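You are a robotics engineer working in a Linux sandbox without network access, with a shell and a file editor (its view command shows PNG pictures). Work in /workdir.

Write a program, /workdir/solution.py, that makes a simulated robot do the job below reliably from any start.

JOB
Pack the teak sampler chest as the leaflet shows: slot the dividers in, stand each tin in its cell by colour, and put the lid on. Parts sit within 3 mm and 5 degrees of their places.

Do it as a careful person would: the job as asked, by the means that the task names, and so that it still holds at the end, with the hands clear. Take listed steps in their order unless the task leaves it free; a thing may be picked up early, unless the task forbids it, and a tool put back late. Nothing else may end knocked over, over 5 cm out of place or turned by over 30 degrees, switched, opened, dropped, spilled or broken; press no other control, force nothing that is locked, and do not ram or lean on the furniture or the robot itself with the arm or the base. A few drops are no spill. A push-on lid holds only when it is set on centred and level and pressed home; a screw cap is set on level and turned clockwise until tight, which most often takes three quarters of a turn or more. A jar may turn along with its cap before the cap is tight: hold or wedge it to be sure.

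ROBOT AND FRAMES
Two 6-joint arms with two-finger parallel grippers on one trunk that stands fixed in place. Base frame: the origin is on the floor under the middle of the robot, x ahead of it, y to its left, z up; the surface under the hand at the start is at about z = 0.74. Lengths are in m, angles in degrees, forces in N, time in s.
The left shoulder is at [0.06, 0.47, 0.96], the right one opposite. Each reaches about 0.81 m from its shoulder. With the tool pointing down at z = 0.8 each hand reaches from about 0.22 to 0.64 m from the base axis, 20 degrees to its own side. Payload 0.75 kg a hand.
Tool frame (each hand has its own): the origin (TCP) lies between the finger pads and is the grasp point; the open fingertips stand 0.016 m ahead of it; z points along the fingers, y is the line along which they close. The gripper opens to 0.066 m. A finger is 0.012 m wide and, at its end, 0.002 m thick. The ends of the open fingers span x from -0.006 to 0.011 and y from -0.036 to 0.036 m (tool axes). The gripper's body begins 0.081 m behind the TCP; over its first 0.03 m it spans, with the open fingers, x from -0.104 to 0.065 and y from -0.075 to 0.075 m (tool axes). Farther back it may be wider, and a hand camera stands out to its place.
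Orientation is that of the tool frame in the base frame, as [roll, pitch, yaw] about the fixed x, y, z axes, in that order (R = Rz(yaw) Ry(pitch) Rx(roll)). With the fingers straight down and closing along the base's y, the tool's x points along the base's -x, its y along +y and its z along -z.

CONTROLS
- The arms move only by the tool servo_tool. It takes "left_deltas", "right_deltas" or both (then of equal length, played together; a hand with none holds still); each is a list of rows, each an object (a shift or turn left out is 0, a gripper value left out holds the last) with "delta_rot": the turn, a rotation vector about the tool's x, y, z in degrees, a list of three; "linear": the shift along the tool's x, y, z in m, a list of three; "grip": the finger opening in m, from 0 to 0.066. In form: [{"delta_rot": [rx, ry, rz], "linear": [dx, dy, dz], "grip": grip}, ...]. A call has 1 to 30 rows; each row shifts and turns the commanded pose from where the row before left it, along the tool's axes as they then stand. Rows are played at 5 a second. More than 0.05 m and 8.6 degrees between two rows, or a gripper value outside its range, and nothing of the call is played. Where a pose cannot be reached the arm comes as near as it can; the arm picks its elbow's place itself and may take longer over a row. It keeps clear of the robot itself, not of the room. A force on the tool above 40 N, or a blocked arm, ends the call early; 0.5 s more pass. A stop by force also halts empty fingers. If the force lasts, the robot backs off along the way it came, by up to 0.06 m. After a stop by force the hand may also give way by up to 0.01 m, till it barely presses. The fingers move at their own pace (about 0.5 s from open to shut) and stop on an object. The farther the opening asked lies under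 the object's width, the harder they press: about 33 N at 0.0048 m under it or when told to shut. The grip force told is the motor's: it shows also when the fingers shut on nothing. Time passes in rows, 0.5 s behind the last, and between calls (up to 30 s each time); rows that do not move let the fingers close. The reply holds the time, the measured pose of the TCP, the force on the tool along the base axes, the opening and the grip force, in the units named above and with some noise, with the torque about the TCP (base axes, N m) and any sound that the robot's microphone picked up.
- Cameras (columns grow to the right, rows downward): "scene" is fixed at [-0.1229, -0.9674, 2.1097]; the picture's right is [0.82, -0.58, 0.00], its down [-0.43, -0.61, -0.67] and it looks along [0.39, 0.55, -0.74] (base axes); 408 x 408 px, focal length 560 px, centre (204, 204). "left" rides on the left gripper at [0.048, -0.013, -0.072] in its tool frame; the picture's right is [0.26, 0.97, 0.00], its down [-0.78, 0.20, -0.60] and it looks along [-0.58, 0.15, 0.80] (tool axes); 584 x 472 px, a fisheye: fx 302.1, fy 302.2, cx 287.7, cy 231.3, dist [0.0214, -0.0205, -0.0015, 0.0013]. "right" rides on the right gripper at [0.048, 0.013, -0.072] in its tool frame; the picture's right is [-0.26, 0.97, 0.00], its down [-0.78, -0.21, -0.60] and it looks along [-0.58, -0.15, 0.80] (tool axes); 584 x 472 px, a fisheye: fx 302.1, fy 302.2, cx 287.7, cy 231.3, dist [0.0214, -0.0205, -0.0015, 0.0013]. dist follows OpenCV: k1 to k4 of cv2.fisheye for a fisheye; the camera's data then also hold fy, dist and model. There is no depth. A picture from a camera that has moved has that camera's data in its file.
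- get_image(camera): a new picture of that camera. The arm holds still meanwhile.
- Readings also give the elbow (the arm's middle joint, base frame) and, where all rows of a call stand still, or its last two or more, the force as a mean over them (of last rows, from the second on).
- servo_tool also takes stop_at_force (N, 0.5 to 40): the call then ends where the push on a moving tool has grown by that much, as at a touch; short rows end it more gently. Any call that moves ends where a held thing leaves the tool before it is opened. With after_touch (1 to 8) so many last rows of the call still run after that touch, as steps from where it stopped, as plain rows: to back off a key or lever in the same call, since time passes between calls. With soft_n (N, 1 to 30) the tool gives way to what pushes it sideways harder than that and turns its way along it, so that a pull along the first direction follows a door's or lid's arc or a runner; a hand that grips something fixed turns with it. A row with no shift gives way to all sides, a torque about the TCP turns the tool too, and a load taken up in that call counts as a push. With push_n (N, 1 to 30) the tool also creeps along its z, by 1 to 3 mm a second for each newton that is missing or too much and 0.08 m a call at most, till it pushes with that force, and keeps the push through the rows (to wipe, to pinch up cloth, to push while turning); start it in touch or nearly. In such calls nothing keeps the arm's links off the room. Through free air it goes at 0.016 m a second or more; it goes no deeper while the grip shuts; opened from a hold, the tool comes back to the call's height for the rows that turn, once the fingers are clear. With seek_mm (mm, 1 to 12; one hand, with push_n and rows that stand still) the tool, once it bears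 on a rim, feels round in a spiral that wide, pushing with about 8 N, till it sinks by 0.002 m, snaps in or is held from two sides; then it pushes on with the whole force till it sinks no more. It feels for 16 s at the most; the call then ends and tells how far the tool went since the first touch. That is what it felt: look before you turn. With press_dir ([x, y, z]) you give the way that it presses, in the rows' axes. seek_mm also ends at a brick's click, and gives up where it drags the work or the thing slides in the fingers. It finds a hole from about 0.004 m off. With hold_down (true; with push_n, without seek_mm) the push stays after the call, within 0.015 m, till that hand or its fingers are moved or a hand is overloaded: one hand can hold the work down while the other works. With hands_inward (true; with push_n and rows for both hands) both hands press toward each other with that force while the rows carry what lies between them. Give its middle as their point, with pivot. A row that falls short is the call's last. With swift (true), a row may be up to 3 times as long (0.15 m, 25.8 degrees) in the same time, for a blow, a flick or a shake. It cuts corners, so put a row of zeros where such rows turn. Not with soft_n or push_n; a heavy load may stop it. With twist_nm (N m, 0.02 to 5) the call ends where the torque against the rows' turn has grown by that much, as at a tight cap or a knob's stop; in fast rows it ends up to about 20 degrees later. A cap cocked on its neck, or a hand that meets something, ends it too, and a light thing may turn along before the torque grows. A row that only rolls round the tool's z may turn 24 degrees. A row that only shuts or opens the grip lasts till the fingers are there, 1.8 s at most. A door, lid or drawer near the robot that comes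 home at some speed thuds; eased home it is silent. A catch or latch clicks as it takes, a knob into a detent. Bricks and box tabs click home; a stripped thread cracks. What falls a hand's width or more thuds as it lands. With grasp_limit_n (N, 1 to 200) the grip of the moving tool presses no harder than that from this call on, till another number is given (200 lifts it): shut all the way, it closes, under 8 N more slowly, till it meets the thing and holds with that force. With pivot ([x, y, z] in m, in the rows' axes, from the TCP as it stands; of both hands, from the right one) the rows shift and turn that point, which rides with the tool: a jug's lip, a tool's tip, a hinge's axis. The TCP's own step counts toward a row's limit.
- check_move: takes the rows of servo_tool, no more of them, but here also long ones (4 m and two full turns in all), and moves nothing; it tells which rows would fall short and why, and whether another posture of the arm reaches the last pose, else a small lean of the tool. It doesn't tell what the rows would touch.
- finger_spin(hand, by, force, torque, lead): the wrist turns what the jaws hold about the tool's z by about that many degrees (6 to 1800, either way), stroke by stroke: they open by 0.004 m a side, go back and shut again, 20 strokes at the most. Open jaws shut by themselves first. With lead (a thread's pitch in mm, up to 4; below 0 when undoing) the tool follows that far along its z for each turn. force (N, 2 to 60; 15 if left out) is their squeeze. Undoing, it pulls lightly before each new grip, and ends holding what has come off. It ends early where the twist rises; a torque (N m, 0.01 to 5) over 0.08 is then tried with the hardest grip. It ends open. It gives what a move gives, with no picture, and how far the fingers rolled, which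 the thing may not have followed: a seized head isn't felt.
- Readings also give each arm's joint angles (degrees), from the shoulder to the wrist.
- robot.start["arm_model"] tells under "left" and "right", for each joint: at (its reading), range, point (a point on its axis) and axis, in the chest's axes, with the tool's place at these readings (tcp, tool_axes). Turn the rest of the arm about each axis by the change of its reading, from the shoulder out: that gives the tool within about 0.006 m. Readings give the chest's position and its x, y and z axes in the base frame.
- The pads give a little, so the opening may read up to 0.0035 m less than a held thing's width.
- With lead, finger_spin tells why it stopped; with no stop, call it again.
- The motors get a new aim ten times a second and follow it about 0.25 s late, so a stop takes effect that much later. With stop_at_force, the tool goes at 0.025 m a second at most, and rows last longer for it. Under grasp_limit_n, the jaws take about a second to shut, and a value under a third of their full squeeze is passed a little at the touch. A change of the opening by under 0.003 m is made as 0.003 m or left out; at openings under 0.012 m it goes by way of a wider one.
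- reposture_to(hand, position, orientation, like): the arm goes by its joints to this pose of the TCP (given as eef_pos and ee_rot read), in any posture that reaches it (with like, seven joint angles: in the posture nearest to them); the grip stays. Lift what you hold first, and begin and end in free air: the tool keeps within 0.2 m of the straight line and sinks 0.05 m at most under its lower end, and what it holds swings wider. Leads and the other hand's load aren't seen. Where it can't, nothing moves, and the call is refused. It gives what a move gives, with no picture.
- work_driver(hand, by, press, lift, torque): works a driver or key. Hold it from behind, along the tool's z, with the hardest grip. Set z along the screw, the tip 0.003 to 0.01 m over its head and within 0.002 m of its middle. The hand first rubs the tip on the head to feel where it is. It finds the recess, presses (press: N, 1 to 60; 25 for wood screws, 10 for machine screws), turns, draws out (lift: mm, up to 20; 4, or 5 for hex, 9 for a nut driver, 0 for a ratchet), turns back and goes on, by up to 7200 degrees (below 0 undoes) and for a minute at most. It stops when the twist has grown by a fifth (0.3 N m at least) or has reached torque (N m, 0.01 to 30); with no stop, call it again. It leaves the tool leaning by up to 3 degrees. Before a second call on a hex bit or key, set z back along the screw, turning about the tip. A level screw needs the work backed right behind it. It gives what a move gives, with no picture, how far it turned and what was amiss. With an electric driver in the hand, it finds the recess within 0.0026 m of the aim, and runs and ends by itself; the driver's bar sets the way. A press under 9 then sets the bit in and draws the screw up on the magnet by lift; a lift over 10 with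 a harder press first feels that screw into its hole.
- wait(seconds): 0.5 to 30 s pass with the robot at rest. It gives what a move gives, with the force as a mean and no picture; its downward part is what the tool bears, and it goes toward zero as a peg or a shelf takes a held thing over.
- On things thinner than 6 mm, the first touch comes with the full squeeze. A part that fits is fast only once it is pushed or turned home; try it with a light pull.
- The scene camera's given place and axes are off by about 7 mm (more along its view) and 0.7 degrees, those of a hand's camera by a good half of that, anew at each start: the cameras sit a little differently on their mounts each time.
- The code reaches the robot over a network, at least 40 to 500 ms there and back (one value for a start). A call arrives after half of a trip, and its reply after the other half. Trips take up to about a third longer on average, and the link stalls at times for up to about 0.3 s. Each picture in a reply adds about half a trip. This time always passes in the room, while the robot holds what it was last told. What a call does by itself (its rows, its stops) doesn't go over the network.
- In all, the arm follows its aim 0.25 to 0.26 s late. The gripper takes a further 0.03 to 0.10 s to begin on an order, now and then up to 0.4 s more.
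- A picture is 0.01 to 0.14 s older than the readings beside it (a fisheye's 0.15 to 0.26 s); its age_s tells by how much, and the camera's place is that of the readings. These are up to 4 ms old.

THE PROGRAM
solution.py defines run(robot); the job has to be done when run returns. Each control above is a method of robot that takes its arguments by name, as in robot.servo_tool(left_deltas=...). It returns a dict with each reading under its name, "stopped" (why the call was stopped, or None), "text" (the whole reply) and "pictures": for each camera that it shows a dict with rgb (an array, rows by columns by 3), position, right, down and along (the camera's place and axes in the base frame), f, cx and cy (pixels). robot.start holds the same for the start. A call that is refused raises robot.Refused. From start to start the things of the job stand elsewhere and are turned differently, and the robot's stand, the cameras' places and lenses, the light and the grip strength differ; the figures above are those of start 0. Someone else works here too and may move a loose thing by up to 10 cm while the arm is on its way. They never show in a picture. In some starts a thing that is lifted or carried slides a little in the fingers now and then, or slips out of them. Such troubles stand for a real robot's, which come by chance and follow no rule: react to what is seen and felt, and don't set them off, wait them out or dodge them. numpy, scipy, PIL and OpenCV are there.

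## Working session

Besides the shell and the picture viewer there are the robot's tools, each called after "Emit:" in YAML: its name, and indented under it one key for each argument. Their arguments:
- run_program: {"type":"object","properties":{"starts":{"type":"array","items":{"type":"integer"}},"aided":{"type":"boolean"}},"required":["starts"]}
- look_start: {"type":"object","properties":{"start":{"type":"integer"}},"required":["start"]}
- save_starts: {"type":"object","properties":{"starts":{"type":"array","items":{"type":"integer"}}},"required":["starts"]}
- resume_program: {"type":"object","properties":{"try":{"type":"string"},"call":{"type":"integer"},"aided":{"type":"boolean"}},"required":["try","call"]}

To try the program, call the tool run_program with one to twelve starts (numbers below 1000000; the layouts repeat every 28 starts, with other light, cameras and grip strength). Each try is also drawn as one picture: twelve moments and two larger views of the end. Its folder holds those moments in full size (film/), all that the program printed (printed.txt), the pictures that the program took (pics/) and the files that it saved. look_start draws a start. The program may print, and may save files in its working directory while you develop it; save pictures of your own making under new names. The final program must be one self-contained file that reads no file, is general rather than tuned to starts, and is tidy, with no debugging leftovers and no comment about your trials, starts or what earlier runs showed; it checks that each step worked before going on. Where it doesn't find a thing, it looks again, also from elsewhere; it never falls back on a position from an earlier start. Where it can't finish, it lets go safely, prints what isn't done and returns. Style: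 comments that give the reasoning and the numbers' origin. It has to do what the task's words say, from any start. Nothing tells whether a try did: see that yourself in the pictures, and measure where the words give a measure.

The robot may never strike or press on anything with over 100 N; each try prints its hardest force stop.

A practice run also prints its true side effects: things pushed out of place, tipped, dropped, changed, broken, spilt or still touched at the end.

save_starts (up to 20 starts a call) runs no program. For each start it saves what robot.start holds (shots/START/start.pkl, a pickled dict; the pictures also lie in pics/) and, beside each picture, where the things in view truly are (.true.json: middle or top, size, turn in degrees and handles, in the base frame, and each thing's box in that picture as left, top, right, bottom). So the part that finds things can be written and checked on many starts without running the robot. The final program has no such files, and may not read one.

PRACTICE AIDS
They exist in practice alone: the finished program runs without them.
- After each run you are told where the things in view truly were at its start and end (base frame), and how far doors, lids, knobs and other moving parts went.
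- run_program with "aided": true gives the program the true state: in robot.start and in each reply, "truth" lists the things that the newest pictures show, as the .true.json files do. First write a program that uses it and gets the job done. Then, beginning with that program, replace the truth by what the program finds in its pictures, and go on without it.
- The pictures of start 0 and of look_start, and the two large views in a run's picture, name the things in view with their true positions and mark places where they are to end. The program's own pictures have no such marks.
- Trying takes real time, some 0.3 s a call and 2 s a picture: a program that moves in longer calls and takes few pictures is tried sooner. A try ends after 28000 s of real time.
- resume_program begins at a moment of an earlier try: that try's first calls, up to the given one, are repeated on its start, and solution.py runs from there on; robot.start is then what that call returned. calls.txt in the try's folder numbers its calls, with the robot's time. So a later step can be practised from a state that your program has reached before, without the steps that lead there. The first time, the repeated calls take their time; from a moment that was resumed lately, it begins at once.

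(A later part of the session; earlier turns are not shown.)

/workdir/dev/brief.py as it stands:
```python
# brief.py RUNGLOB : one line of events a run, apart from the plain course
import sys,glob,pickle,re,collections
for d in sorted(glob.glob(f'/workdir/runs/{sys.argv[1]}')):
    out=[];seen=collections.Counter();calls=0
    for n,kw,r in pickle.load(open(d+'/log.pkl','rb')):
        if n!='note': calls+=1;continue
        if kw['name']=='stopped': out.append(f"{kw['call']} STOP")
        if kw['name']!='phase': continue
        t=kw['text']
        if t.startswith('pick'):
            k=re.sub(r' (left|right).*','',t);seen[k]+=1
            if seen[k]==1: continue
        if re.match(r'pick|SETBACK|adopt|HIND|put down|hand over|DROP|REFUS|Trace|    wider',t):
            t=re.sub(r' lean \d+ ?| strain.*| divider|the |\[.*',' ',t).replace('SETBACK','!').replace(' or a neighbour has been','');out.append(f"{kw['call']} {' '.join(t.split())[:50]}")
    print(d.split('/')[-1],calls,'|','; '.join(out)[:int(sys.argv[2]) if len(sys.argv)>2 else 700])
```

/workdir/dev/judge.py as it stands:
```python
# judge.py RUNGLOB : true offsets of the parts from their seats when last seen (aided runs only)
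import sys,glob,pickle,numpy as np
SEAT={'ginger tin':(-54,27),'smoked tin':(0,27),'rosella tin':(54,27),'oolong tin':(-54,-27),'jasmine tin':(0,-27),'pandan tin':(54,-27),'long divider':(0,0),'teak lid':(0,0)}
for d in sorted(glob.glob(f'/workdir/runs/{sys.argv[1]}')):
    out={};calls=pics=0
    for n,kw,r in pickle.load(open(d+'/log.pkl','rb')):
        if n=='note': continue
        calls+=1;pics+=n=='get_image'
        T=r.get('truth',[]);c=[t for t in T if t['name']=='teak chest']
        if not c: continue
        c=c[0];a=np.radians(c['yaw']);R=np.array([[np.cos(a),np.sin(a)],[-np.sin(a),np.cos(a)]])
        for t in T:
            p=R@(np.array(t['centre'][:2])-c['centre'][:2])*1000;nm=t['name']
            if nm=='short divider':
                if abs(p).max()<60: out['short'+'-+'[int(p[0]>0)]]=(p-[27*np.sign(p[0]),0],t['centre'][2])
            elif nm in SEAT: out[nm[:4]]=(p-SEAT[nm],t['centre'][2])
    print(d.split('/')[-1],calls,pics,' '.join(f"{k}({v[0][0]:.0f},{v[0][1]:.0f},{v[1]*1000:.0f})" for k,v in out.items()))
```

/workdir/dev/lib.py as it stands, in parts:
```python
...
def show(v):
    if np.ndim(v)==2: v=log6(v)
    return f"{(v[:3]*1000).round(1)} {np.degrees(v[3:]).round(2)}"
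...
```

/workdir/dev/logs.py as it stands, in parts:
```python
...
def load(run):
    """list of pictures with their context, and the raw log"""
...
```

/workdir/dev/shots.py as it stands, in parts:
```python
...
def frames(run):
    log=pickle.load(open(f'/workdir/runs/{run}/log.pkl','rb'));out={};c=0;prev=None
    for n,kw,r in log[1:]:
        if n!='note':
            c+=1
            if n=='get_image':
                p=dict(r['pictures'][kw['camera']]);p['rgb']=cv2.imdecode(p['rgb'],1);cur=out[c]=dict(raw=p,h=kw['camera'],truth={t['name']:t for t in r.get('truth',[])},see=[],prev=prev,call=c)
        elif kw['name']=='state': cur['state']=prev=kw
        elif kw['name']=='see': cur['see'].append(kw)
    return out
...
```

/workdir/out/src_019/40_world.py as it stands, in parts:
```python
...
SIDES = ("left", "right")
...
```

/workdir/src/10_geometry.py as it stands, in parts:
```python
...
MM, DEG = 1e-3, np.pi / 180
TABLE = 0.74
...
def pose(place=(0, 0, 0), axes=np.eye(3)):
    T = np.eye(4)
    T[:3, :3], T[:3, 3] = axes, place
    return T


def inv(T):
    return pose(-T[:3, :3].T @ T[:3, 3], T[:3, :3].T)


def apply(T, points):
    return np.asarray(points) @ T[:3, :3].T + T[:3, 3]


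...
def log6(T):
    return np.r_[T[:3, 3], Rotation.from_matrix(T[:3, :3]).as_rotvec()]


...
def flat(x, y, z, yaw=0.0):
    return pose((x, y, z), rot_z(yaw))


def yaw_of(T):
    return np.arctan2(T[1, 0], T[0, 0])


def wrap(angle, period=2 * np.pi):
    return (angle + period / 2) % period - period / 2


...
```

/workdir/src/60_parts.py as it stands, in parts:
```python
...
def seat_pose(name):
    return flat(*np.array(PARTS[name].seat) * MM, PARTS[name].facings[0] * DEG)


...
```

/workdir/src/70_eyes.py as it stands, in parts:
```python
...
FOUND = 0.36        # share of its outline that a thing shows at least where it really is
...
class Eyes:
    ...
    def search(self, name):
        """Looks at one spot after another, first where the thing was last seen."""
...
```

Emit:
run_program:
  starts: [47,51,53,54,55,41]
  aided: true

```text
start 47: the program ran to its end; ended at 547 s after 421 calls; force stops 0; side effects: none; picture: runs/021_start47/film.png
truly, at the start (base frame, m): teak chest middle [0.587, -0.032, 0.764], turned -84.0 degrees; long divider middle [0.577, 0.171, 0.76], turned 1.0 degrees; short divider middle [0.576, 0.211, 0.76], turned 1.0 degrees; short divider middle [0.578, 0.131, 0.76], turned 1.0 degrees; ginger tin middle [0.593, -0.277, 0.773], turned -47.0 degrees; smoked tin middle [0.527, -0.367, 0.773], turned -81.0 degrees; rosella tin middle [0.58, -0.2, 0.773], turned -64.0 degrees; oolong tin middle [0.514, -0.29, 0.773], turned -98.0 degrees; jasmine tin middle [0.606, -0.354, 0.773], turned -30.0 degrees; pandan tin middle [0.502, -0.213, 0.773], turned -115.0 degrees; teak lid middle [0.573, 0.312, 0.775], turned 1.0 degrees; green t-shirt middle [0.517, 0.552, 0.777], its own corners (two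 of the hem, then the upper outer ends) [[0.507, 0.469, 0.742], [0.489, 0.559, 0.742], [0.618, 0.569, 0.741], [0.442, 0.495, 0.741]], the middle of its top edge [0.586, 0.64, 0.747], 17% lying open
truly, at the end (base frame, m): teak chest middle [0.311, -0.004, 0.764], turned -91.0 degrees; teak lid middle [0.311, -0.005, 0.811], turned -91.0 degrees; tin tray middle [0.554, -0.283, 0.746], turned -81.0 degrees; green t-shirt middle [0.517, 0.552, 0.777], its own corners (two of the hem, then the upper outer ends) [[0.507, 0.469, 0.742], [0.489, 0.559, 0.742], [0.618, 0.569, 0.741], [0.442, 0.495, 0.741]], the middle of its top edge [0.586, 0.64, 0.747], 17% lying open; woodwork tray middle [0.575, 0.247, 0.747], turned -89.0 degrees
The chest is packed and closed.

start 51: the program ran to its end; ended at 907 s after 570 calls; force stops 0; side effects: none; picture: runs/021_start51/film.png
truly, at the start (base frame, m): teak chest middle [0.573, 0.024, 0.764], turned -23.0 degrees; long divider middle [0.528, 0.236, 0.76], turned 1.0 degrees; short divider middle [0.527, 0.276, 0.76], turned 1.0 degrees; short divider middle [0.529, 0.196, 0.76], turned 1.0 degrees; ginger tin middle [0.589, -0.251, 0.773], turned -56.0 degrees; smoked tin middle [0.508, -0.328, 0.773], turned -90.0 degrees; rosella tin middle [0.589, -0.173, 0.773], turned -73.0 degrees; oolong tin middle [0.509, -0.25, 0.773], turned -107.0 degrees; jasmine tin middle [0.588, -0.329, 0.773], turned -39.0 degrees; pandan tin middle [0.509, -0.172, 0.773], turned -124.0 degrees; teak lid middle [0.526, 0.377, 0.775], turned 1.0 degrees; woodwork tray middle [0.527, 0.311, 0.747], turned -89.0 degrees
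truly, at the end (base frame, m): teak chest middle [0.301, -0.036, 0.764], turned -73.0 degrees; teak lid middle [0.301, -0.037, 0.811], turned -73.0 degrees; woodwork tray middle [0.526, 0.313, 0.747], turned -89.0 degrees; tin tray middle [0.549, -0.251, 0.746], turned -90.0 degrees; green t-shirt middle [0.517, 0.602, 0.777], its own corners (two of the hem, then the upper outer ends) [[0.507, 0.519, 0.742], [0.489, 0.609, 0.742], [0.618, 0.619, 0.741], [0.442, 0.545, 0.741]], the middle of its top edge [0.586, 0.69, 0.747], 17% lying open
The chest is packed and closed.

start 53: the program ran to its end; ended at 520 s after 378 calls; force stops 0; side effects: none; picture: runs/021_start53/film.png
truly, at the start (base frame, m): teak chest middle [0.554, 0.019, 0.764], turned 180.0 degrees; long divider middle [0.548, 0.245, 0.76], turned 17.0 degrees; short divider middle [0.537, 0.283, 0.76], turned 17.0 degrees; short divider middle [0.56, 0.207, 0.76], turned 17.0 degrees; ginger tin middle [0.584, -0.252, 0.773], turned -44.0 degrees; smoked tin middle [0.522, -0.345, 0.773], turned -78.0 degrees; rosella tin middle [0.568, -0.175, 0.773], turned -61.0 degrees; oolong tin middle [0.506, -0.268, 0.773], turned -95.0 degrees; jasmine tin middle [0.601, -0.328, 0.773], turned -27.0 degrees; pandan tin middle [0.49, -0.192, 0.773], turned -112.0 degrees; teak lid middle [0.507, 0.38, 0.775], turned 17.0 degrees; green t-shirt middle [0.517, 0.602, 0.777], its own corners (two of the hem, then the upper outer ends) [[0.507, 0.519, 0.742], [0.489, 0.609, 0.742], [0.618, 0.619, 0.741], [0.442, 0.545, 0.741]], the middle of its top edge [0.586, 0.69, 0.747], 17% lying open; tin tray middle [0.545, -0.26, 0.746], turned -78.0 degrees
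truly, at the end (base frame, m): teak chest middle [0.318, 0.008, 0.764], turned 91.0 degrees; teak lid middle [0.319, 0.008, 0.811], turned -89.0 degrees; woodwork tray middle [0.526, 0.318, 0.747], turned -73.0 degrees; tin tray middle [0.545, -0.26, 0.746], turned -78.0 degrees; green t-shirt middle [0.517, 0.602, 0.777], its own corners (two of the hem, then the upper outer ends) [[0.507, 0.519, 0.742], [0.489, 0.609, 0.742], [0.618, 0.619, 0.741], [0.442, 0.545, 0.741]], the middle of its top edge [0.586, 0.69, 0.747], 17% lying open
The chest is packed and closed.

start 54: the program ran to its end; ended at 590 s after 439 calls; force stops 0; side effects: none; picture: runs/021_start54/film.png
truly, at the start (base frame, m): teak chest middle [0.532, 0.033, 0.764], turned -84.0 degrees; long divider middle [0.545, 0.226, 0.76], turned 1.0 degrees; short divider middle [0.544, 0.266, 0.76], turned 1.0 degrees; short divider middle [0.546, 0.186, 0.76], turned 1.0 degrees; ginger tin middle [0.607, -0.237, 0.773], turned -35.0 degrees; smoked tin middle [0.559, -0.338, 0.773], turned -69.0 degrees; rosella tin middle [0.579, -0.164, 0.773], turned -52.0 degrees; oolong tin middle [0.532, -0.265, 0.773], turned -86.0 degrees; jasmine tin middle [0.634, -0.31, 0.773], turned -18.0 degrees; pandan tin middle [0.505, -0.192, 0.773], turned -103.0 degrees; teak lid middle [0.541, 0.367, 0.775], turned 1.0 degrees; green t-shirt middle [0.517, 0.602, 0.777], its own corners (two of the hem, then the upper outer ends) [[0.507, 0.519, 0.742], [0.489, 0.609, 0.742], [0.618, 0.619, 0.741], [0.442, 0.545, 0.741]], the middle of its top edge [0.586, 0.69, 0.747], 17% lying open
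truly, at the end (base frame, m): teak chest middle [0.323, -0.001, 0.764], turned -90.0 degrees; teak lid middle [0.323, -0.002, 0.811], turned -90.0 degrees; woodwork tray middle [0.542, 0.306, 0.747], turned -89.0 degrees; tin tray middle [0.569, -0.251, 0.746], turned -70.0 degrees; green t-shirt middle [0.517, 0.602, 0.777], its own corners (two of the hem, then the upper outer ends) [[0.507, 0.519, 0.742], [0.489, 0.609, 0.742], [0.618, 0.619, 0.741], [0.442, 0.545, 0.741]], the middle of its top edge [0.586, 0.69, 0.747], 17% lying open
The chest is packed and closed.

start 55: the program ran to its end; ended at 640 s after 392 calls; force stops 0; side effects: none; picture: runs/021_start55/film.png
truly, at the start (base frame, m): teak chest middle [0.576, 0.068, 0.764], turned 94.0 degrees; long divider middle [0.545, 0.281, 0.76], turned 0.0 degrees; short divider middle [0.545, 0.321, 0.76], turned 0.0 degrees; short divider middle [0.545, 0.241, 0.76], turned 0.0 degrees; ginger tin middle [0.584, -0.18, 0.773], turned -60.0 degrees; smoked tin middle [0.499, -0.252, 0.773], turned -94.0 degrees; rosella tin middle [0.589, -0.102, 0.773], turned -77.0 degrees; oolong tin middle [0.504, -0.175, 0.773], turned -111.0 degrees; jasmine tin middle [0.579, -0.258, 0.773], turned -43.0 degrees; pandan tin middle [0.51, -0.097, 0.773], turned -128.0 degrees; teak lid middle [0.546, 0.422, 0.775], turned 0.0 degrees; woodwork tray middle [0.545, 0.356, 0.747], turned -90.0 degrees
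truly, at the end (base frame, m): teak chest middle [0.31, -0.007, 0.764], turned 90.0 degrees; teak lid middle [0.311, -0.007, 0.811], turned -90.0 degrees; woodwork tray middle [0.545, 0.356, 0.747], turned -90.0 degrees; tin tray middle [0.544, -0.177, 0.746], turned -94.0 degrees; green t-shirt middle [0.517, 0.653, 0.777], its own corners (two of the hem, then the upper outer ends) [[0.507, 0.569, 0.742], [0.489, 0.66, 0.742], [0.618, 0.669, 0.741], [0.442, 0.595, 0.741]], the middle of its top edge [0.586, 0.741, 0.747], 17% lying open
The chest is packed and closed.

start 41: the program ran to its end; ended at 619 s after 399 calls; force stops 0; side effects: none; picture: runs/021_start41/film.png
truly, at the start (base frame, m): teak chest middle [0.569, 0.023, 0.764], turned -113.0 degrees; long divider middle [0.544, 0.231, 0.76], turned -7.0 degrees; short divider middle [0.549, 0.27, 0.76], turned -7.0 degrees; short divider middle [0.539, 0.191, 0.76], turned -7.0 degrees; ginger tin middle [0.587, -0.262, 0.773], turned -70.0 degrees; smoked tin middle [0.49, -0.318, 0.773], turned -104.0 degrees; rosella tin middle [0.606, -0.186, 0.773], turned -87.0 degrees; oolong tin middle [0.51, -0.242, 0.773], turned -121.0 degrees; jasmine tin middle [0.568, -0.337, 0.773], turned -53.0 degrees; pandan tin middle [0.529, -0.166, 0.773], turned -138.0 degrees; teak lid middle [0.561, 0.371, 0.775], turned -7.0 degrees; woodwork tray middle [0.553, 0.305, 0.747], turned -97.0 degrees; tin tray middle [0.548, -0.252, 0.746], turned -104.0 degrees
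truly, at the end (base frame, m): teak chest middle [0.304, -0.009, 0.764], turned -91.0 degrees; teak lid middle [0.304, -0.01, 0.811], turned -91.0 degrees; tin tray middle [0.548, -0.252, 0.746], turned -104.0 degrees; woodwork tray middle [0.553, 0.306, 0.747], turned -97.0 degrees; green t-shirt middle [0.517, 0.603, 0.777], its own corners (two of the hem, then the upper outer ends) [[0.507, 0.519, 0.742], [0.489, 0.61, 0.742], [0.618, 0.619, 0.741], [0.442, 0.545, 0.741]], the middle of its top edge [0.586, 0.691, 0.747], 17% lying open
The chest is packed and closed.
```

```bash
cd /workdir/dev && python3 brief.py '021*'; python3 judge.py '021*'; python3 tinerr2.py '021*' v
```

```text
021_start41 400 | 
021_start47 422 | 314 ! white tin moved; 321 pick white tin right
021_start51 571 | 10 ! chest moved; 12 pick chest right; 17 ! chest does not lie right for this hold; 17 pick chest left; 184 wider chest 0.37 0.56; 188 wider chest 0.30 0.56; 188 wider second short 0.13 0.65; 203 ! second short slipped out of fingers; 208 wider chest 0.15 0.59; 211 pick second short right fallen; 221 hand over second short; 242 ! fingers do not get to second short; 243 hand over second short; 319 STOP; 320 ! yellow tin slipped out of fingers; 324 pick yellow tin right
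021_start53 379 | 
021_start54 440 | 12 ! chest moved; 15 pick chest left; 87 wider second short 0.32 0.52; 89 wider second short 0.50 0.75; 201 pick yellow tin left
021_start55 393 | 157 ! fingers do not get to yellow tin; 157 pick yellow tin right; 266 ! blue tin moved; 266 pick blue tin right
021_start41 400 158 long(0,0,768) ging(-0,-1,781) smok(-0,-0,781) rose(-0,2,781) oolo(0,0,781) jasm(1,1,781) pand(0,-0,781) teak(1,0,811) short-(0,-0,768) short+(-0,0,768)
021_start47 422 169 long(0,0,768) ging(2,-1,781) smok(-1,-0,781) rose(-0,-0,781) oolo(0,-1,781) jasm(0,-1,781) pand(0,1,781) teak(1,0,811) short-(1,-0,768) short+(-0,0,768)
021_start51 571 228 long(0,0,768) ging(1,-0,781) smok(-0,0,781) rose(-1,1,781) oolo(0,-2,781) jasm(-1,0,781) pand(-1,0,781) teak(1,-0,811) short-(1,-0,768) short+(0,0,768)
021_start53 379 145 long(-0,-1,768) ging(0,-1,781) smok(0,-0,781) rose(1,-2,781) oolo(1,-0,781) jasm(1,-0,781) pand(2,-1,781) teak(-0,-1,811) short-(-0,-1,768) short+(-0,-0,768)
021_start54 440 168 long(-0,-1,768) ging(0,1,781) smok(-1,-0,781) rose(-1,1,781) oolo(-1,-0,781) jasm(-1,1,781) pand(1,-0,781) teak(1,-0,811) short-(0,0,768) short+(0,-1,768)
021_start55 393 153 long(0,0,768) ging(1,-1,781) smok(1,0,781) rose(1,-1,781) oolo(1,-0,781) jasm(1,-0,781) pand(1,-0,781) teak(0,-1,811) short-(-0,-1,768) short+(0,-1,768)
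021_start41 279 blue tin err tool [-1.4  0.2 -0.4] drift in hand [-0.2  0.   0. ] tilt 0.5
021_start54 201 yellow tin err tool [-2.6  0.3 -0.2] drift in hand [ 0.5  0.2 -0.1] tilt 0.1
yellow tin  7 err mean [-0.56  0.19 -0.69] sd [0.97 0.22 0.53] drift [ 0.22  0.18 -0.15] off [0.56 1.99 2.8 ]
black tin   6 err mean [-0.15 -0.41 -0.21] sd [0.24 0.27 0.28] drift [ 0.    0.04 -0.11] off [0.71 1.15 1.38]
red tin     6 err mean [ 0.06  0.09 -0.86] sd [0.27 0.17 0.18] drift [ 0.02  0.14 -0.31] off [1.02 1.2  1.27]
blue tin    6 err mean [-0.46  0.01 -0.47] sd [0.45 0.1  0.12] drift [ 0.26  0.07 -0.46] off [0.63 0.92 1.05]
white tin   6 err mean [-0.45  0.02 -0.76] sd [0.26 0.22 0.34] drift [ 0.33  0.16 -0.55] off [0.75 1.19 1.24]
green tin   6 err mean [-0.14  0.15 -0.91] sd [0.4  0.27 0.45] drift [ 0.25  0.07 -0.58] off [0.74 0.96 1.  ]
```

```bash
cd /workdir/dev && python3 story.py 021_start51 'h' 158 250 | cut -c1-130 | grep -v "hover 2[0-9] \|hover 0 "; python3 story.py 021_start51 'h' 316 322 | cut -c1-330;  python3 shots.py 021_start51 "[178,183,184,187,188,195,196,200,201,208,209,210]" 4 0.62
```

```text
== 021_start51
159   pushed 7.7 [-1.3  2.1  6.6]
163   hover 5.3 entry [-0.42 -2.12] [-0.46 -0.31 -0.48] miss [0.44 2.59]
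165   hover 3.2 entry [-1.18 -0.85] [-0.5  -1.2  -0.62] miss [1.2  1.45]
167   hover 2.1 entry [-2.4  -0.99] [-0.15 -0.73 -0.13] miss [2.4  1.11]
169   hover 2.9 entry [-2.31 -1.32] [ 0.24 -0.18 -0.09] miss [2.31 1.4 ]
171   hover 6.6 entry [-1.6  -1.68] [-0.21  0.08 -0.73] miss [1.62 2.38]
173   hover 5.9 entry [-1.52 -0.82] [-0.13 -0.1  -0.77] miss [1.55 1.56]
175   hover 3.1 entry [-1.78 -0.5 ] [ 0.22 -0.48 -0.06] miss [1.78 0.56]
177   hover 3.4 entry [-1.81 -1.19] [ 0.15 -0.16  0.11] miss [1.82 1.3 ]
179   hover 6.7 entry [-1.16 -1.73] [-0.29  0.24 -0.37] miss [1.17 2.09]
181   hover 6.6 entry [-0.84 -1.22] [ 0.09 -0.2  -0.23] miss [0.85 1.44]
184     wider chest 0.37 0.56 [ 4.6 -4.1 -0.3 -0.2  0.1  2.7]
184   dipped to 7.7: 13.2 [-4.9  5.2 11.7]
188     wider chest 0.30 0.56 [ 5.2 -4.3 -0.4 -0.1  0.1  2.1]
188     wider second short divider 0.13 0.65 [ 6.8  1.4 10.4  0.6  8.6 -1.7]
188   hover 17.7 entry [ 2.95 -9.12] [-0.5   7.65 -4.09] miss [ 3.09 13.05]
190   hover 13.8 entry [ 3.71 -1.56] [-1.7  -0.11 -1.58] miss [3.76 3.08]
192   hover 12.2 entry [ 3.38 -1.4 ] [-0.58  0.01 -0.86] miss [3.41 2.23]
194   hover 11.3 entry [ 3.25 -0.83] [-0.31 -0.34 -0.96] miss [3.28 1.75]
196   hover 10.8 entry [ 3.08 -0.24] [-0.17 -0.21 -1.22] miss [3.13 1.42]
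198   hover 10.8 entry [ 3.24 -0.46] [-0.24 -0.32 -0.89] miss [3.27 1.31]
200   hover 10.5 entry [ 3.17 -0.6 ] [-0.23 -0.43 -0.53] miss [3.19 1.11]
202   hover 7.2 entry [ 1.72 -0.16] [-0.26 -0.93  0.16] miss [1.73 0.32]
203 SETBACK the second short divider slipped out of the fingers
203 search second short divider
208     wider chest 0.15 0.59 [13.3  6.6 -4.4 -0.  -0.6  9.3]
208     spotted lid [0.536 0.38  0.744] True 0 0.82 91
208     spotted second short divider [ 0.329 -0.046  0.791] False 91 0.89 63
208     spotted yellow tin [ 0.604 -0.254  0.743] True 0 0.75 44
208     spotted black tin [ 0.525 -0.333  0.743] True 0 0.90 45
208     spotted blue tin [ 0.524 -0.254  0.743] True 1 0.87 51
208     spotted green tin [ 0.524 -0.175  0.744] True 1 0.88 41
211 pick second short divider right lean 0 fallen
220   gripped 31.3 of 32.1 miss 1.1 0.6
221 hand over second short divider strain 0.41 [39. 30. 79. 51. 47. 32.] [-38.  36.  60. -43.  77. -12.]
225   hover 32 [ 1.3 -3.2 41.7  1.1  0.   2.5]
227   hover 32 [ 0.8 -5.7 -7.2  1.  -0.2  0.4]
229   hover 32 [ 1.1 -5.5 -3.8  0.8 -0.2  0.4]
231   hover 32 [ 1.  -4.  -2.9  0.4 -0.4  0.4]
242 SETBACK the fingers do not get to the second short divider
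243 hand over second short divider strain 0.43 [38. 31. 78. 54. 49. 30.] [-39.  30.  71. -42.  65. -11.]
247   hover 37 [-5.4 -6.  34.   0.1  2.2  0.2]
249   hover 37 [-2.6 -5.  -6.1  0.7 -1.   0.7]
== 021_start51
316   hover 0 [-0.4 -0.2 -0.5  0.2 -0.3 -0.2]
318   gripped 44.5 of 45.1 miss 0.7 0.4
319 STOPPED ["right joints allow a turn about the tool's z of: [160.0, -180.0]", 'stopped in row 7 (right hand): the held thing left the tool; the commanded pose is now the measured one']
320 SETBACK the yellow tin slipped out of the fingers
320 search yellow tin
322     spotted yellow tin [ 0.593 -0.263  0.745] True 0 0.95 28
322     spotted white tin [ 0.597 -0.332  0.746] True 0 0.92 30
```

View /workdir/out/t.png

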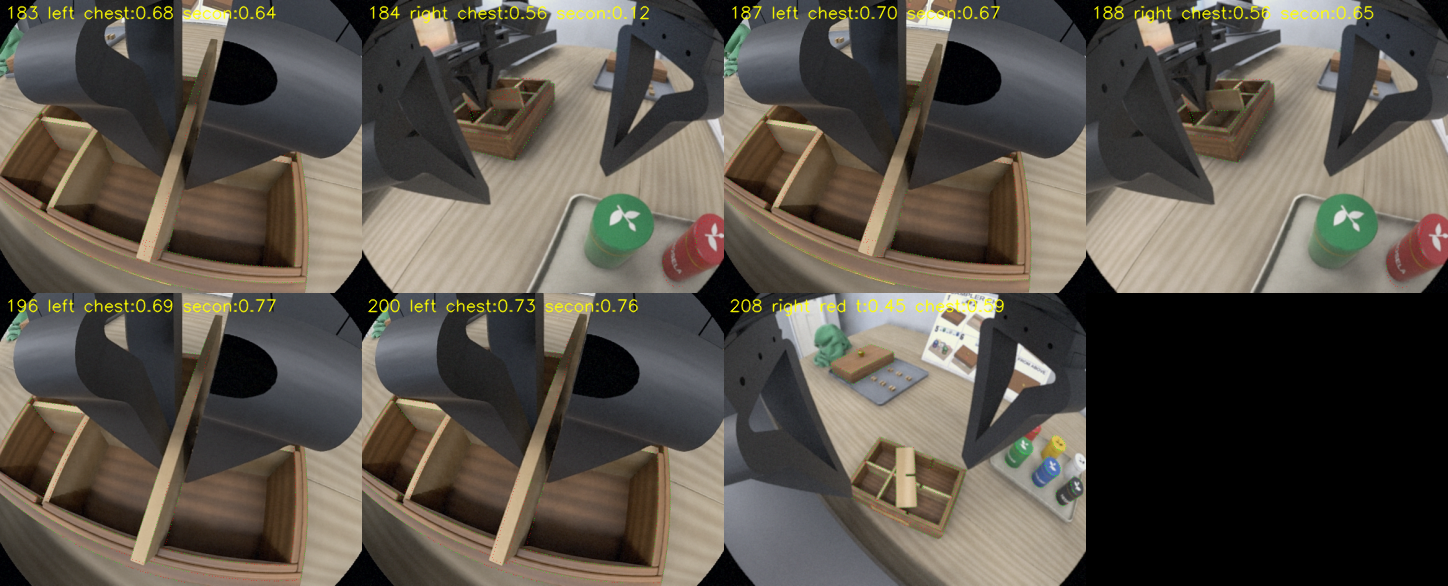

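```bash
cd /workdir/dev && python3 story.py 021_start51 'hs' 124 160 | cut -c1-130 | grep -v "see \(lid\|red\|blue\|white\|green\|long\|first\|yellow\|black\)" | tr '\n' ';' | sed 's/  */ /g; s/second short divider/D/g'; echo; cat > z8.py <<'E'
from shots import *
run=sys.argv[1];F=frames(run);name=sys.argv[2]
for c in range(int(sys.argv[3]),int(sys.argv[4])):
    if c not in F or 'state' not in F[c]: continue
    f=F[c];s=f['state'];tr=f['truth']
    if name not in s['known'] or s['parent'][name] not in SIDES: continue
    T=inv(s['where']['chest'])@s['where'][name]
    log=pickle.load(open(f'/workdir/runs/{run}/log.pkl','rb')) if 'log' not in dir() else log
    r=[x for x in log if x[0]!='note'][c][2]['truth'];ch=[t for t in r if t['name']=='teak chest']
    if not ch: continue
    ch=ch[0];a=ch['yaw']*DEG
    if np.cos(a-yaw_of(s['where']['chest']))<0: a+=np.pi
    d=max([t for t in r if t['name']==name.replace('first ','').replace('second ','')],key=lambda t:t['centre'][2])
    print(c,f['h'][0],'est',(apply(T,[0,0,.016])/MM).round(1),(log6(inv(seat_pose(name))@T@flat(0,0,0,np.pi*(T[:3,0]@seat_pose(name)[:3,0]<0)))[3:]/DEG).round(1),'true',(apply(inv(flat(*ch['centre'][:2],TABLE,a)),d['centre'])/MM).round(1),'tilt',d['tilt'],'yaw',wrap(d['yaw']-ch['yaw'],90),'chest',ch['centre'][:2],'hand',show(s['value'][name]@pose((0,0,.016)))[:22])
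E
python3 z8.py 021_start51 "second short divider" 130 186
```

```text
== 021_start51;127 see chest (0.76, 330);127 final [] fir[0.2 0. 0. ];127 pick D left lean 0 ;132 see D (0.71, 132);132 see chest None;132 hover 27 [ 1.1 0.1 55. 0.2 0.2 0.1];134 see D (0.73, 181);134 see chest None;134 hover 27 [-1.3 -2. -1.5 -0.1 -0.4 0.1];136 see D (0.73, 204);136 hover 0 [-0.7 -0.1 -0.9 -0. -0.5 0.1];138 gripped 3.1 of 4.0 miss 1.2 0.5;140 see D (0.87, 106);140 carry D;142 see chest (0.71, 305);142 see D (0.87, 89);143 see chest (0.62, 183);143 see D (0.8, 73);146 see chest (0.77, 335);146 see D (0.91, 101);147 see chest (0.61, 185);147 see D (0.78, 40);147 hover 4.0 entry [-0.43 0.31] [0.16 0.02 0.08] miss [0.43 0.39];149 see chest (0.74, 334);149 see D (0.92, 100);149 hover 5.5 entry [0.88 0.03] [-0.29 0.07 -0.08] miss [0.88 0.1 ];151 see chest (0.76, 337);151 see D (0.94, 103);151 hover 1.4 entry [-0.06 -0.61] [ 0.09 0.02 -0.06] miss [0.06 0.66];153 see chest (0.75, 331);153 see D (0.91, 100);153 hover 5.0 entry [-0.69 0.08] [-0.07 0.01 -0.09] miss [0.69 0.17];155 see chest (0.74, 338);155 see D (0.9, 100);156 see chest (0.59, 182);156 see D (0.85, 38);156 dipped to 35.6: 34.5 [ 0.4 0.8 33.4];158 see chest (0.59, 307);158 see D (0.78, 94);159 see chest (0.58, 172);159 see D None;159 pushed 7.7 [-1.3 2.1 6.6];
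140 l est [-282.2  218.1  102.4] [ 0.1 -0.1  0.5] true [-282.  220.  104.] tilt 0 yaw 1.0 chest [0.306, -0.004] hand [-14.7   0.1  18.7] [-
142 l est [ 26.6  -1.  101. ] [0.2 0.2 0.1] true [ 27.  -1. 102.] tilt 0 yaw 0.0 chest [0.306, -0.004] hand [-14.7   0.2  19. ] [-
143 r est [ 26.8  -1.  102.3] [ 0.4 -0.2  0. ] true [ 27.  -1. 102.] tilt 0 yaw 0.0 chest [0.306, -0.004] hand [-14.7   0.   17.7] [1
146 l est [28.4  0.8 68.2] [-0.5 -0.2  0.1] true [28.  1. 68.] tilt 1 yaw 0.0 chest [0.306, -0.004] hand [-14.7   0.   17.8] [1
147 r est [28.3  0.9 68. ] [-0.5 -0.2  0.1] true [28.  1. 68.] tilt 1 yaw 0.0 chest [0.306, -0.004] hand [-14.8   0.1  18. ] [1
149 l est [28.5 -0.2 69.5] [-0.2 -0.3 -0.1] true [29.  0. 69.] tilt 0 yaw 0.0 chest [0.306, -0.004] hand [-14.8   0.1  18. ] [1
151 l est [26.7  0.2 65.4] [-0.2 -0.1 -0.1] true [27.  1. 65.] tilt 0 yaw 0.0 chest [0.306, -0.004] hand [-14.7   0.1  18.1] [1
153 l est [28.4  1.3 69. ] [-0.4 -0.2 -0.1] true [28.  2. 69.] tilt 1 yaw 0.0 chest [0.306, -0.004] hand [-14.7   0.1  18.1] [1
155 l est [27.5  0.3 61.3] [ 0.2 -0.5  0.2] true [28.  1. 62.] tilt 1 yaw 0.0 chest [0.306, -0.004] hand [-14.8   0.2  18.2] [1
156 r est [27.5  0.4 61.8] [ 0.2 -1.2  0.1] true [28.  1. 62.] tilt 1 yaw 0.0 chest [0.306, -0.004] hand [-14.9   0.2  17.8] [1
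158 l est [24.8  1.8 35. ] [-3.2 -1.   1.2] true [27.  0. 54.] tilt 8 yaw 0.0 chest [0.306, -0.005] hand [-14.7   3.3  17.3] [-
159 r est [24.8  1.8 35. ] [-3.2 -1.   1.2] true [27.  0. 54.] tilt 8 yaw 0.0 chest [0.306, -0.005] hand [-14.7   3.3  17.2] [-
162 l est [26.6  1.2 41.2] [ 0.   0.1 -0.5] true [31. -2. 60.] tilt 7 yaw -2.0 chest [0.307, -0.007] hand [-14.9   3.2  17.1] [-
163 r est [26.6  1.2 41.3] [-0.   0.1 -0.5] true [31. -2. 60.] tilt 7 yaw -2.0 chest [0.307, -0.007] hand [-15.    3.2  17.1] [-
165 l est [27.3  2.  39.3] [ 0.2  1.1 -0.6] true [31.  -1.5 58. ] tilt 7 yaw -4.0 chest [0.307, -0.008] hand [-15.5   3.2  16.7] [-
167 l est [26.7  2.9 38.1] [-0.   0.6 -0.1] true [30.  -1.5 56. ] tilt 9 yaw -3.0 chest [0.306, -0.008] hand [-15.8   3.2  16.1] [-
169 l est [26.5  2.8 39. ] [-0.5  0.1 -0.1] true [29.  -1.5 57. ] tilt 9 yaw -2.0 chest [0.306, -0.009] hand [-15.6   3.2  15.7] [-
171 l est [27.3  2.4 42.6] [-0.4 -0.4 -0.7] true [29.9 -2.  60. ] tilt 9 yaw -3.0 chest [0.305, -0.01] hand [-15.7   3.2  15.7] [-
173 l est [28.   2.3 42. ] [-0.4 -0.2 -0.8] true [30.9 -2.6 59. ] tilt 8 yaw -4.0 chest [0.305, -0.011] hand [-15.6   3.2  15.4] [-
175 l est [27.4  2.3 39.1] [-0.5  0.4 -0.1] true [30.  -0.6 56. ] tilt 8 yaw -3.0 chest [0.304, -0.011] hand [-15.3   3.2  14.8] [-
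177 l est [26.8  2.3 39.5] [-0.5  0.   0.1] true [29.  -1.5 57. ] tilt 9 yaw -2.0 chest [0.304, -0.012] hand [-15.3   3.2  14.7] [-
179 l est [27.4  1.9 42.8] [-0.3 -0.5 -0.4] true [30.  -1.6 60. ] tilt 9 yaw -2.0 chest [0.303, -0.013] hand [-15.3   3.2  14.7] [-
181 l est [27.7  1.7 42.6] [-0.7 -0.1 -0.2] true [29.9 -2.1 59. ] tilt 8 yaw -3.0 chest [0.303, -0.013] hand [-15.2   3.2  14.5] [-
183 l est [26.3  2.8 39.8] [-0.7  1.7  0.7] true [30.  -1.1 56. ] tilt 9 yaw -2.0 chest [0.303, -0.013] hand [-15.9   3.4  13.8] [-
184 r est [21.9  5.7 40.1] [-0.7  1.6 -2. ] true [30.  -1.1 56. ] tilt 9 yaw -2.0 chest [0.303, -0.013] hand [-15.9   3.4  13.8] [-
```

```bash
cd /workdir/dev && cat > dips.py <<'E'
import pickle,glob,numpy as np,re,sys
rows=[]
for d in sorted(sum([glob.glob('/workdir/runs/'+g) for g in sys.argv[1].split(',')],[])):
    P=[(kw['call'],kw['text']) for n,kw,r in pickle.load(open(d+'/log.pkl','rb')) if n=='note' and kw['name']=='phase'];name=None
    for i,(c,t) in enumerate(P):
        if t.startswith('carry'): name=t[6:]
        m=re.match(r'  dipped to (3[456]\.\d): (\S+)',t)
        if m and name and 'divider' in name:
            nxt=next((x for _,x in P[i+1:] if re.match(r'  (pushed|dipped)',x)),'')
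            h=[x for _,x in P[:i] if 'entry' in x]
            rows.append((round(float(m[1])-float(m[2]),1),d[-11:],c,name[:5],nxt.split()[:2],re.search(r'miss (.*)',h[-1])[1],len([1 for _,x in P[max(0,i-10):i] if 'entry' in x])))
rows.sort();print(len(rows),np.percentile([r[0] for r in rows],[10,25,50,75,90]))
for r in rows:
    if r[0]<3.2 or r[4][0]!='pushed' or float(r[4][1])>1.7: print(*r)
E
python3 dips.py '015*,017*,019*,020*,021*'
```

```text
104 [0.53  1.5   3.    4.125 5.2  ]
-0.9 /019_start1 109 long  ['dipped', 'to'] [0.87 0.24] 9
-0.7 /019_start1 92 long  ['dipped', 'to'] [0.31 0.18] 3
-0.7 /019_start3 495 secon ['dipped', 'to'] [0.32 0.31] 9
-0.3 /015_start3 73 long  ['dipped', 'to'] [0.08 0.1 ] 6
-0.2 /015_start3 98 long  ['dipped', 'to'] [0.07 1.85] 10
-0.1 /019_start3 478 secon ['dipped', 'to'] [0.38 0.55] 10
0.0 /015_start5 67 long  ['dipped', 'to'] [0.55 0.23] 8
0.0 021_start47 66 long  ['dipped', 'to'] [0.3  0.27] 7
0.1 /015_start8 56 long  ['dipped', 'to'] [0.28 0.46] 5
0.3 020_start47 56 long  ['dipped', 'to'] [0.97 0.44] 5
0.5 /015_start1 153 secon ['dipped', 'to'] [0.66 0.32] 6
0.6 /015_start2 67 long  ['dipped', 'to'] [0.76 0.11] 5
0.6 /019_start1 118 long  ['dipped', 'to'] [0.49 0.29] 8
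0.6 020_start53 64 long  ['dipped', 'to'] [0.85 0.23] 4
0.7 015_start10 65 long  ['dipped', 'to'] [0.33 0.5 ] 6
0.7 015_start10 168 secon ['dipped', 'to'] [0.89 0.22] 7
0.9 /015_start5 54 long  ['dipped', 'to'] [0.17 0.39] 4
0.9 /015_start8 77 long  ['dipped', 'to'] [0.22 0.3 ] 9
1.0 019_start16 111 long  ['dipped', 'to'] [0.41 0.23] 9
1.1 021_start51 156 secon ['pushed', '7.7'] [0.69 0.17] 4
1.2 /015_start1 100 first ['pushed', '-1.1'] [0.29 0.38] 6
1.2 020_start48 65 long  ['pushed', '-0.2'] [0.74 0.28] 6
1.4 /015_start2 163 secon ['pushed', '-1.8'] [0.39 0.41] 4
1.4 /015_start8 94 long  ['pushed', '-0.4'] [0.36 0.3 ] 9
1.4 015_start15 58 long  ['pushed', '-0.2'] [0.8  0.52] 6
1.5 /015_start8 177 secon ['pushed', '-0.9'] [0.21 0.27] 5
1.5 020_start47 102 first ['pushed', '-0.9'] [0.09 0.29] 2
1.6 020_start47 140 secon ['pushed', '-0.8'] [0.5  0.34] 2
1.7 015_start14 55 long  ['pushed', '0.1'] [0.38 0.19] 4
1.8 /015_start8 137 first ['pushed', '-1.0'] [0.39 0.14] 3
1.8 015_start10 118 first ['pushed', '-0.2'] [0.77 0.3 ] 4
2.0 /015_start3 115 long  ['pushed', '-0.1'] [0.31 0.33] 9
2.1 /015_start3 154 first ['pushed', '-1.2'] [0.31 0.38] 3
2.1 /019_start3 374 secon ['pushed', '5.9'] [0.6  0.16] 2
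2.1 /019_start3 510 secon ['pushed', '7.5'] [0.27 0.32] 9
2.2 /015_start5 76 long  ['pushed', '0.2'] [0.12 0.37] 8
2.3 020_start53 129 first ['pushed', '-0.9'] [0.09 0.47] 6
2.4 /015_start5 173 secon ['pushed', '-1.0'] [0.26 0.16] 5
2.5 020_start53 85 long  ['pushed', '0.5'] [0.26 0.39] 9
2.5 021_start54 72 long  ['pushed', '0.6'] [0.27 0.15] 3
2.6 021_start53 75 long  ['pushed', '0.0'] [0.36 0.29] 3
2.7 /015_start4 67 long  ['pushed', '4.0'] [0.85 0.18] 5
2.7 020_start51 60 long  ['pushed', '-0.3'] [1.02 0.47] 6
2.8 015_start10 187 secon ['pushed', '0.1'] [0.54 0.03] 9
2.8 015_start11 60 long  ['pushed', '0.5'] [0.56 0.17] 3
2.8 021_start47 73 long  ['pushed', '0.5'] [0.57 0.14] 8
2.8 021_start55 54 long  ['pushed', '0.2'] [0.09 0.16] 1
2.9 /015_start2 127 first ['pushed', '-0.2'] [0.62 0.38] 4
2.9 /019_start3 723 secon ['pushed', '-0.7'] [0.27 0.11] 3
2.9 015_start11 119 long  ['pushed', '-0.1'] [0.4  0.41] 7
2.9 020_start52 86 first ['pushed', '-0.9'] [0.18 0.21] 1
3.0 015_start15 98 first ['pushed', '-0.6'] [0.17 0.37] 4
3.0 019_start16 126 long  ['pushed', '1.1'] [0.46 0.31] 9
3.0 021_start47 112 first ['pushed', '0.1'] [0.04 0.34] 3
3.1 /019_start1 131 long  ['pushed', '-0.8'] [0.02 0.1 ] 8
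3.1 015_start11 161 first ['pushed', '-0.9'] [0.29 0.25] 4
3.1 021_start54 155 secon ['pushed', '-0.1'] [0.18 0.07] 1
6.5 /019_start3 574 secon ['pushed', '3.8'] [0.16 0.26] 6
```

```bash
cd /workdir/dev && cat > z9.py <<'E'
from shots import *
import glob,collections
R=collections.defaultdict(list);big=[]
for d in sorted(glob.glob('/workdir/runs/021*')+glob.glob('/workdir/runs/015*')):
    log=pickle.load(open(d+'/log.pkl','rb'));pend=[]
    for n,kw,r in log:
        if n!='note': continue
        if kw['name']=='see' and kw['sighting']: pend.append(kw)
        if kw['name']=='state':
            for k in pend:
                s=k['sighting'];u=np.sqrt(max(0,log6(inv(k['before'])@s['pose'])@s['pull']));p=kw['parent'][k['thing']]
                key=(k['thing'].split()[-1],'hand' if p in SIDES else p)
                if s['share']>FOUND:
                    R[key].append(u)
                    if u>4: big.append(f"{d[-11:]}:{k['call']} {key[0][:3]}@{str(key[1])[0]} {u:.1f}/{s['share']:.2f}")
            pend=[]
for k,u in R.items(): print(k,len(u),np.percentile(u,[50,90,99,100]))
print(len(big),'; '.join(big)[:2500])
E
python3 z9.py
```

```text
('chest', None) 1924 [0.68 1.45 3.33 6.63]
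('divider', None) 422 [0.79 2.16 4.51 7.81]
('divider', 'hand') 759 [0.62 1.75 4.16 5.71]
('divider', 'chest') 492 [0.55 1.27 1.69 2.44]
('tin', None) 833 [0.76 1.54 3.02 3.91]
('tin', 'hand') 851 [0.66 1.99 4.02 6.65]
('tin', 'chest') 500 [0.52 1.07 1.79 2.54]
('lid', None) 137 [0.88 1.56 2.39 3.49]
('lid', 'hand') 201 [ 0.81  1.79  5.72 11.67]
('lid', 'chest') 17 [0.52 0.71 1.55 1.71]
43 /015_start1:186 tin@h 4.9/0.86; 015_start10:133 div@N 4.8/0.68; 015_start10:343 tin@h 4.3/0.84; 015_start10:590 lid@h 4.5/0.92; 015_start14:157 tin@h 5.2/0.82; 015_start15:33 div@N 4.3/0.77; 015_start15:290 che@N 4.4/0.70; /015_start2:33 div@N 4.1/0.70; /015_start2:269 tin@h 6.6/0.75; /015_start4:40 div@h 5.0/0.79; /015_start4:43 div@h 4.4/0.59; /015_start4:51 div@h 5.7/0.60; /015_start4:179 tin@h 4.4/0.80; /015_start5:91 div@N 4.8/0.74; /015_start5:93 div@N 4.2/0.82; /015_start5:328 tin@h 4.1/0.85; /015_start5:342 che@N 5.0/0.65; /015_start5:355 tin@h 4.6/0.78; /015_start5:389 lid@h 6.4/0.92; /015_start5:395 lid@h 5.7/0.94; /015_start6:144 tin@h 5.1/0.79; 021_start41:34 div@N 4.2/0.73; 021_start41:72 div@N 4.5/0.76; 021_start41:72 div@N 4.4/0.79; 021_start47:341 che@N 6.6/0.62; 021_start47:398 lid@h 11.7/0.91; 021_start51:81 div@h 4.3/0.77; 021_start51:158 div@h 4.4/0.78; 021_start51:165 div@h 4.3/0.74; 021_start51:173 che@N 4.8/0.72; 021_start51:187 div@h 4.1/0.67; 021_start51:190 che@N 6.2/0.73; 021_start51:190 div@h 4.2/0.70; 021_start51:192 div@h 4.1/0.77; 021_start51:196 che@N 6.0/0.69; 021_start51:202 div@h 5.0/0.65; 021_start51:337 tin@h 4.1/0.88; 021_start51:559 lid@h 4.4/0.93; 021_start54:51 div@N 4.2/0.69; 021_start54:89 div@N 7.8/0.75; 021_start54:130 div@N 4.4/0.75; 021_start55:34 div@N 4.5/0.68; 021_start55:113 div@N 4.6/0.69
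```

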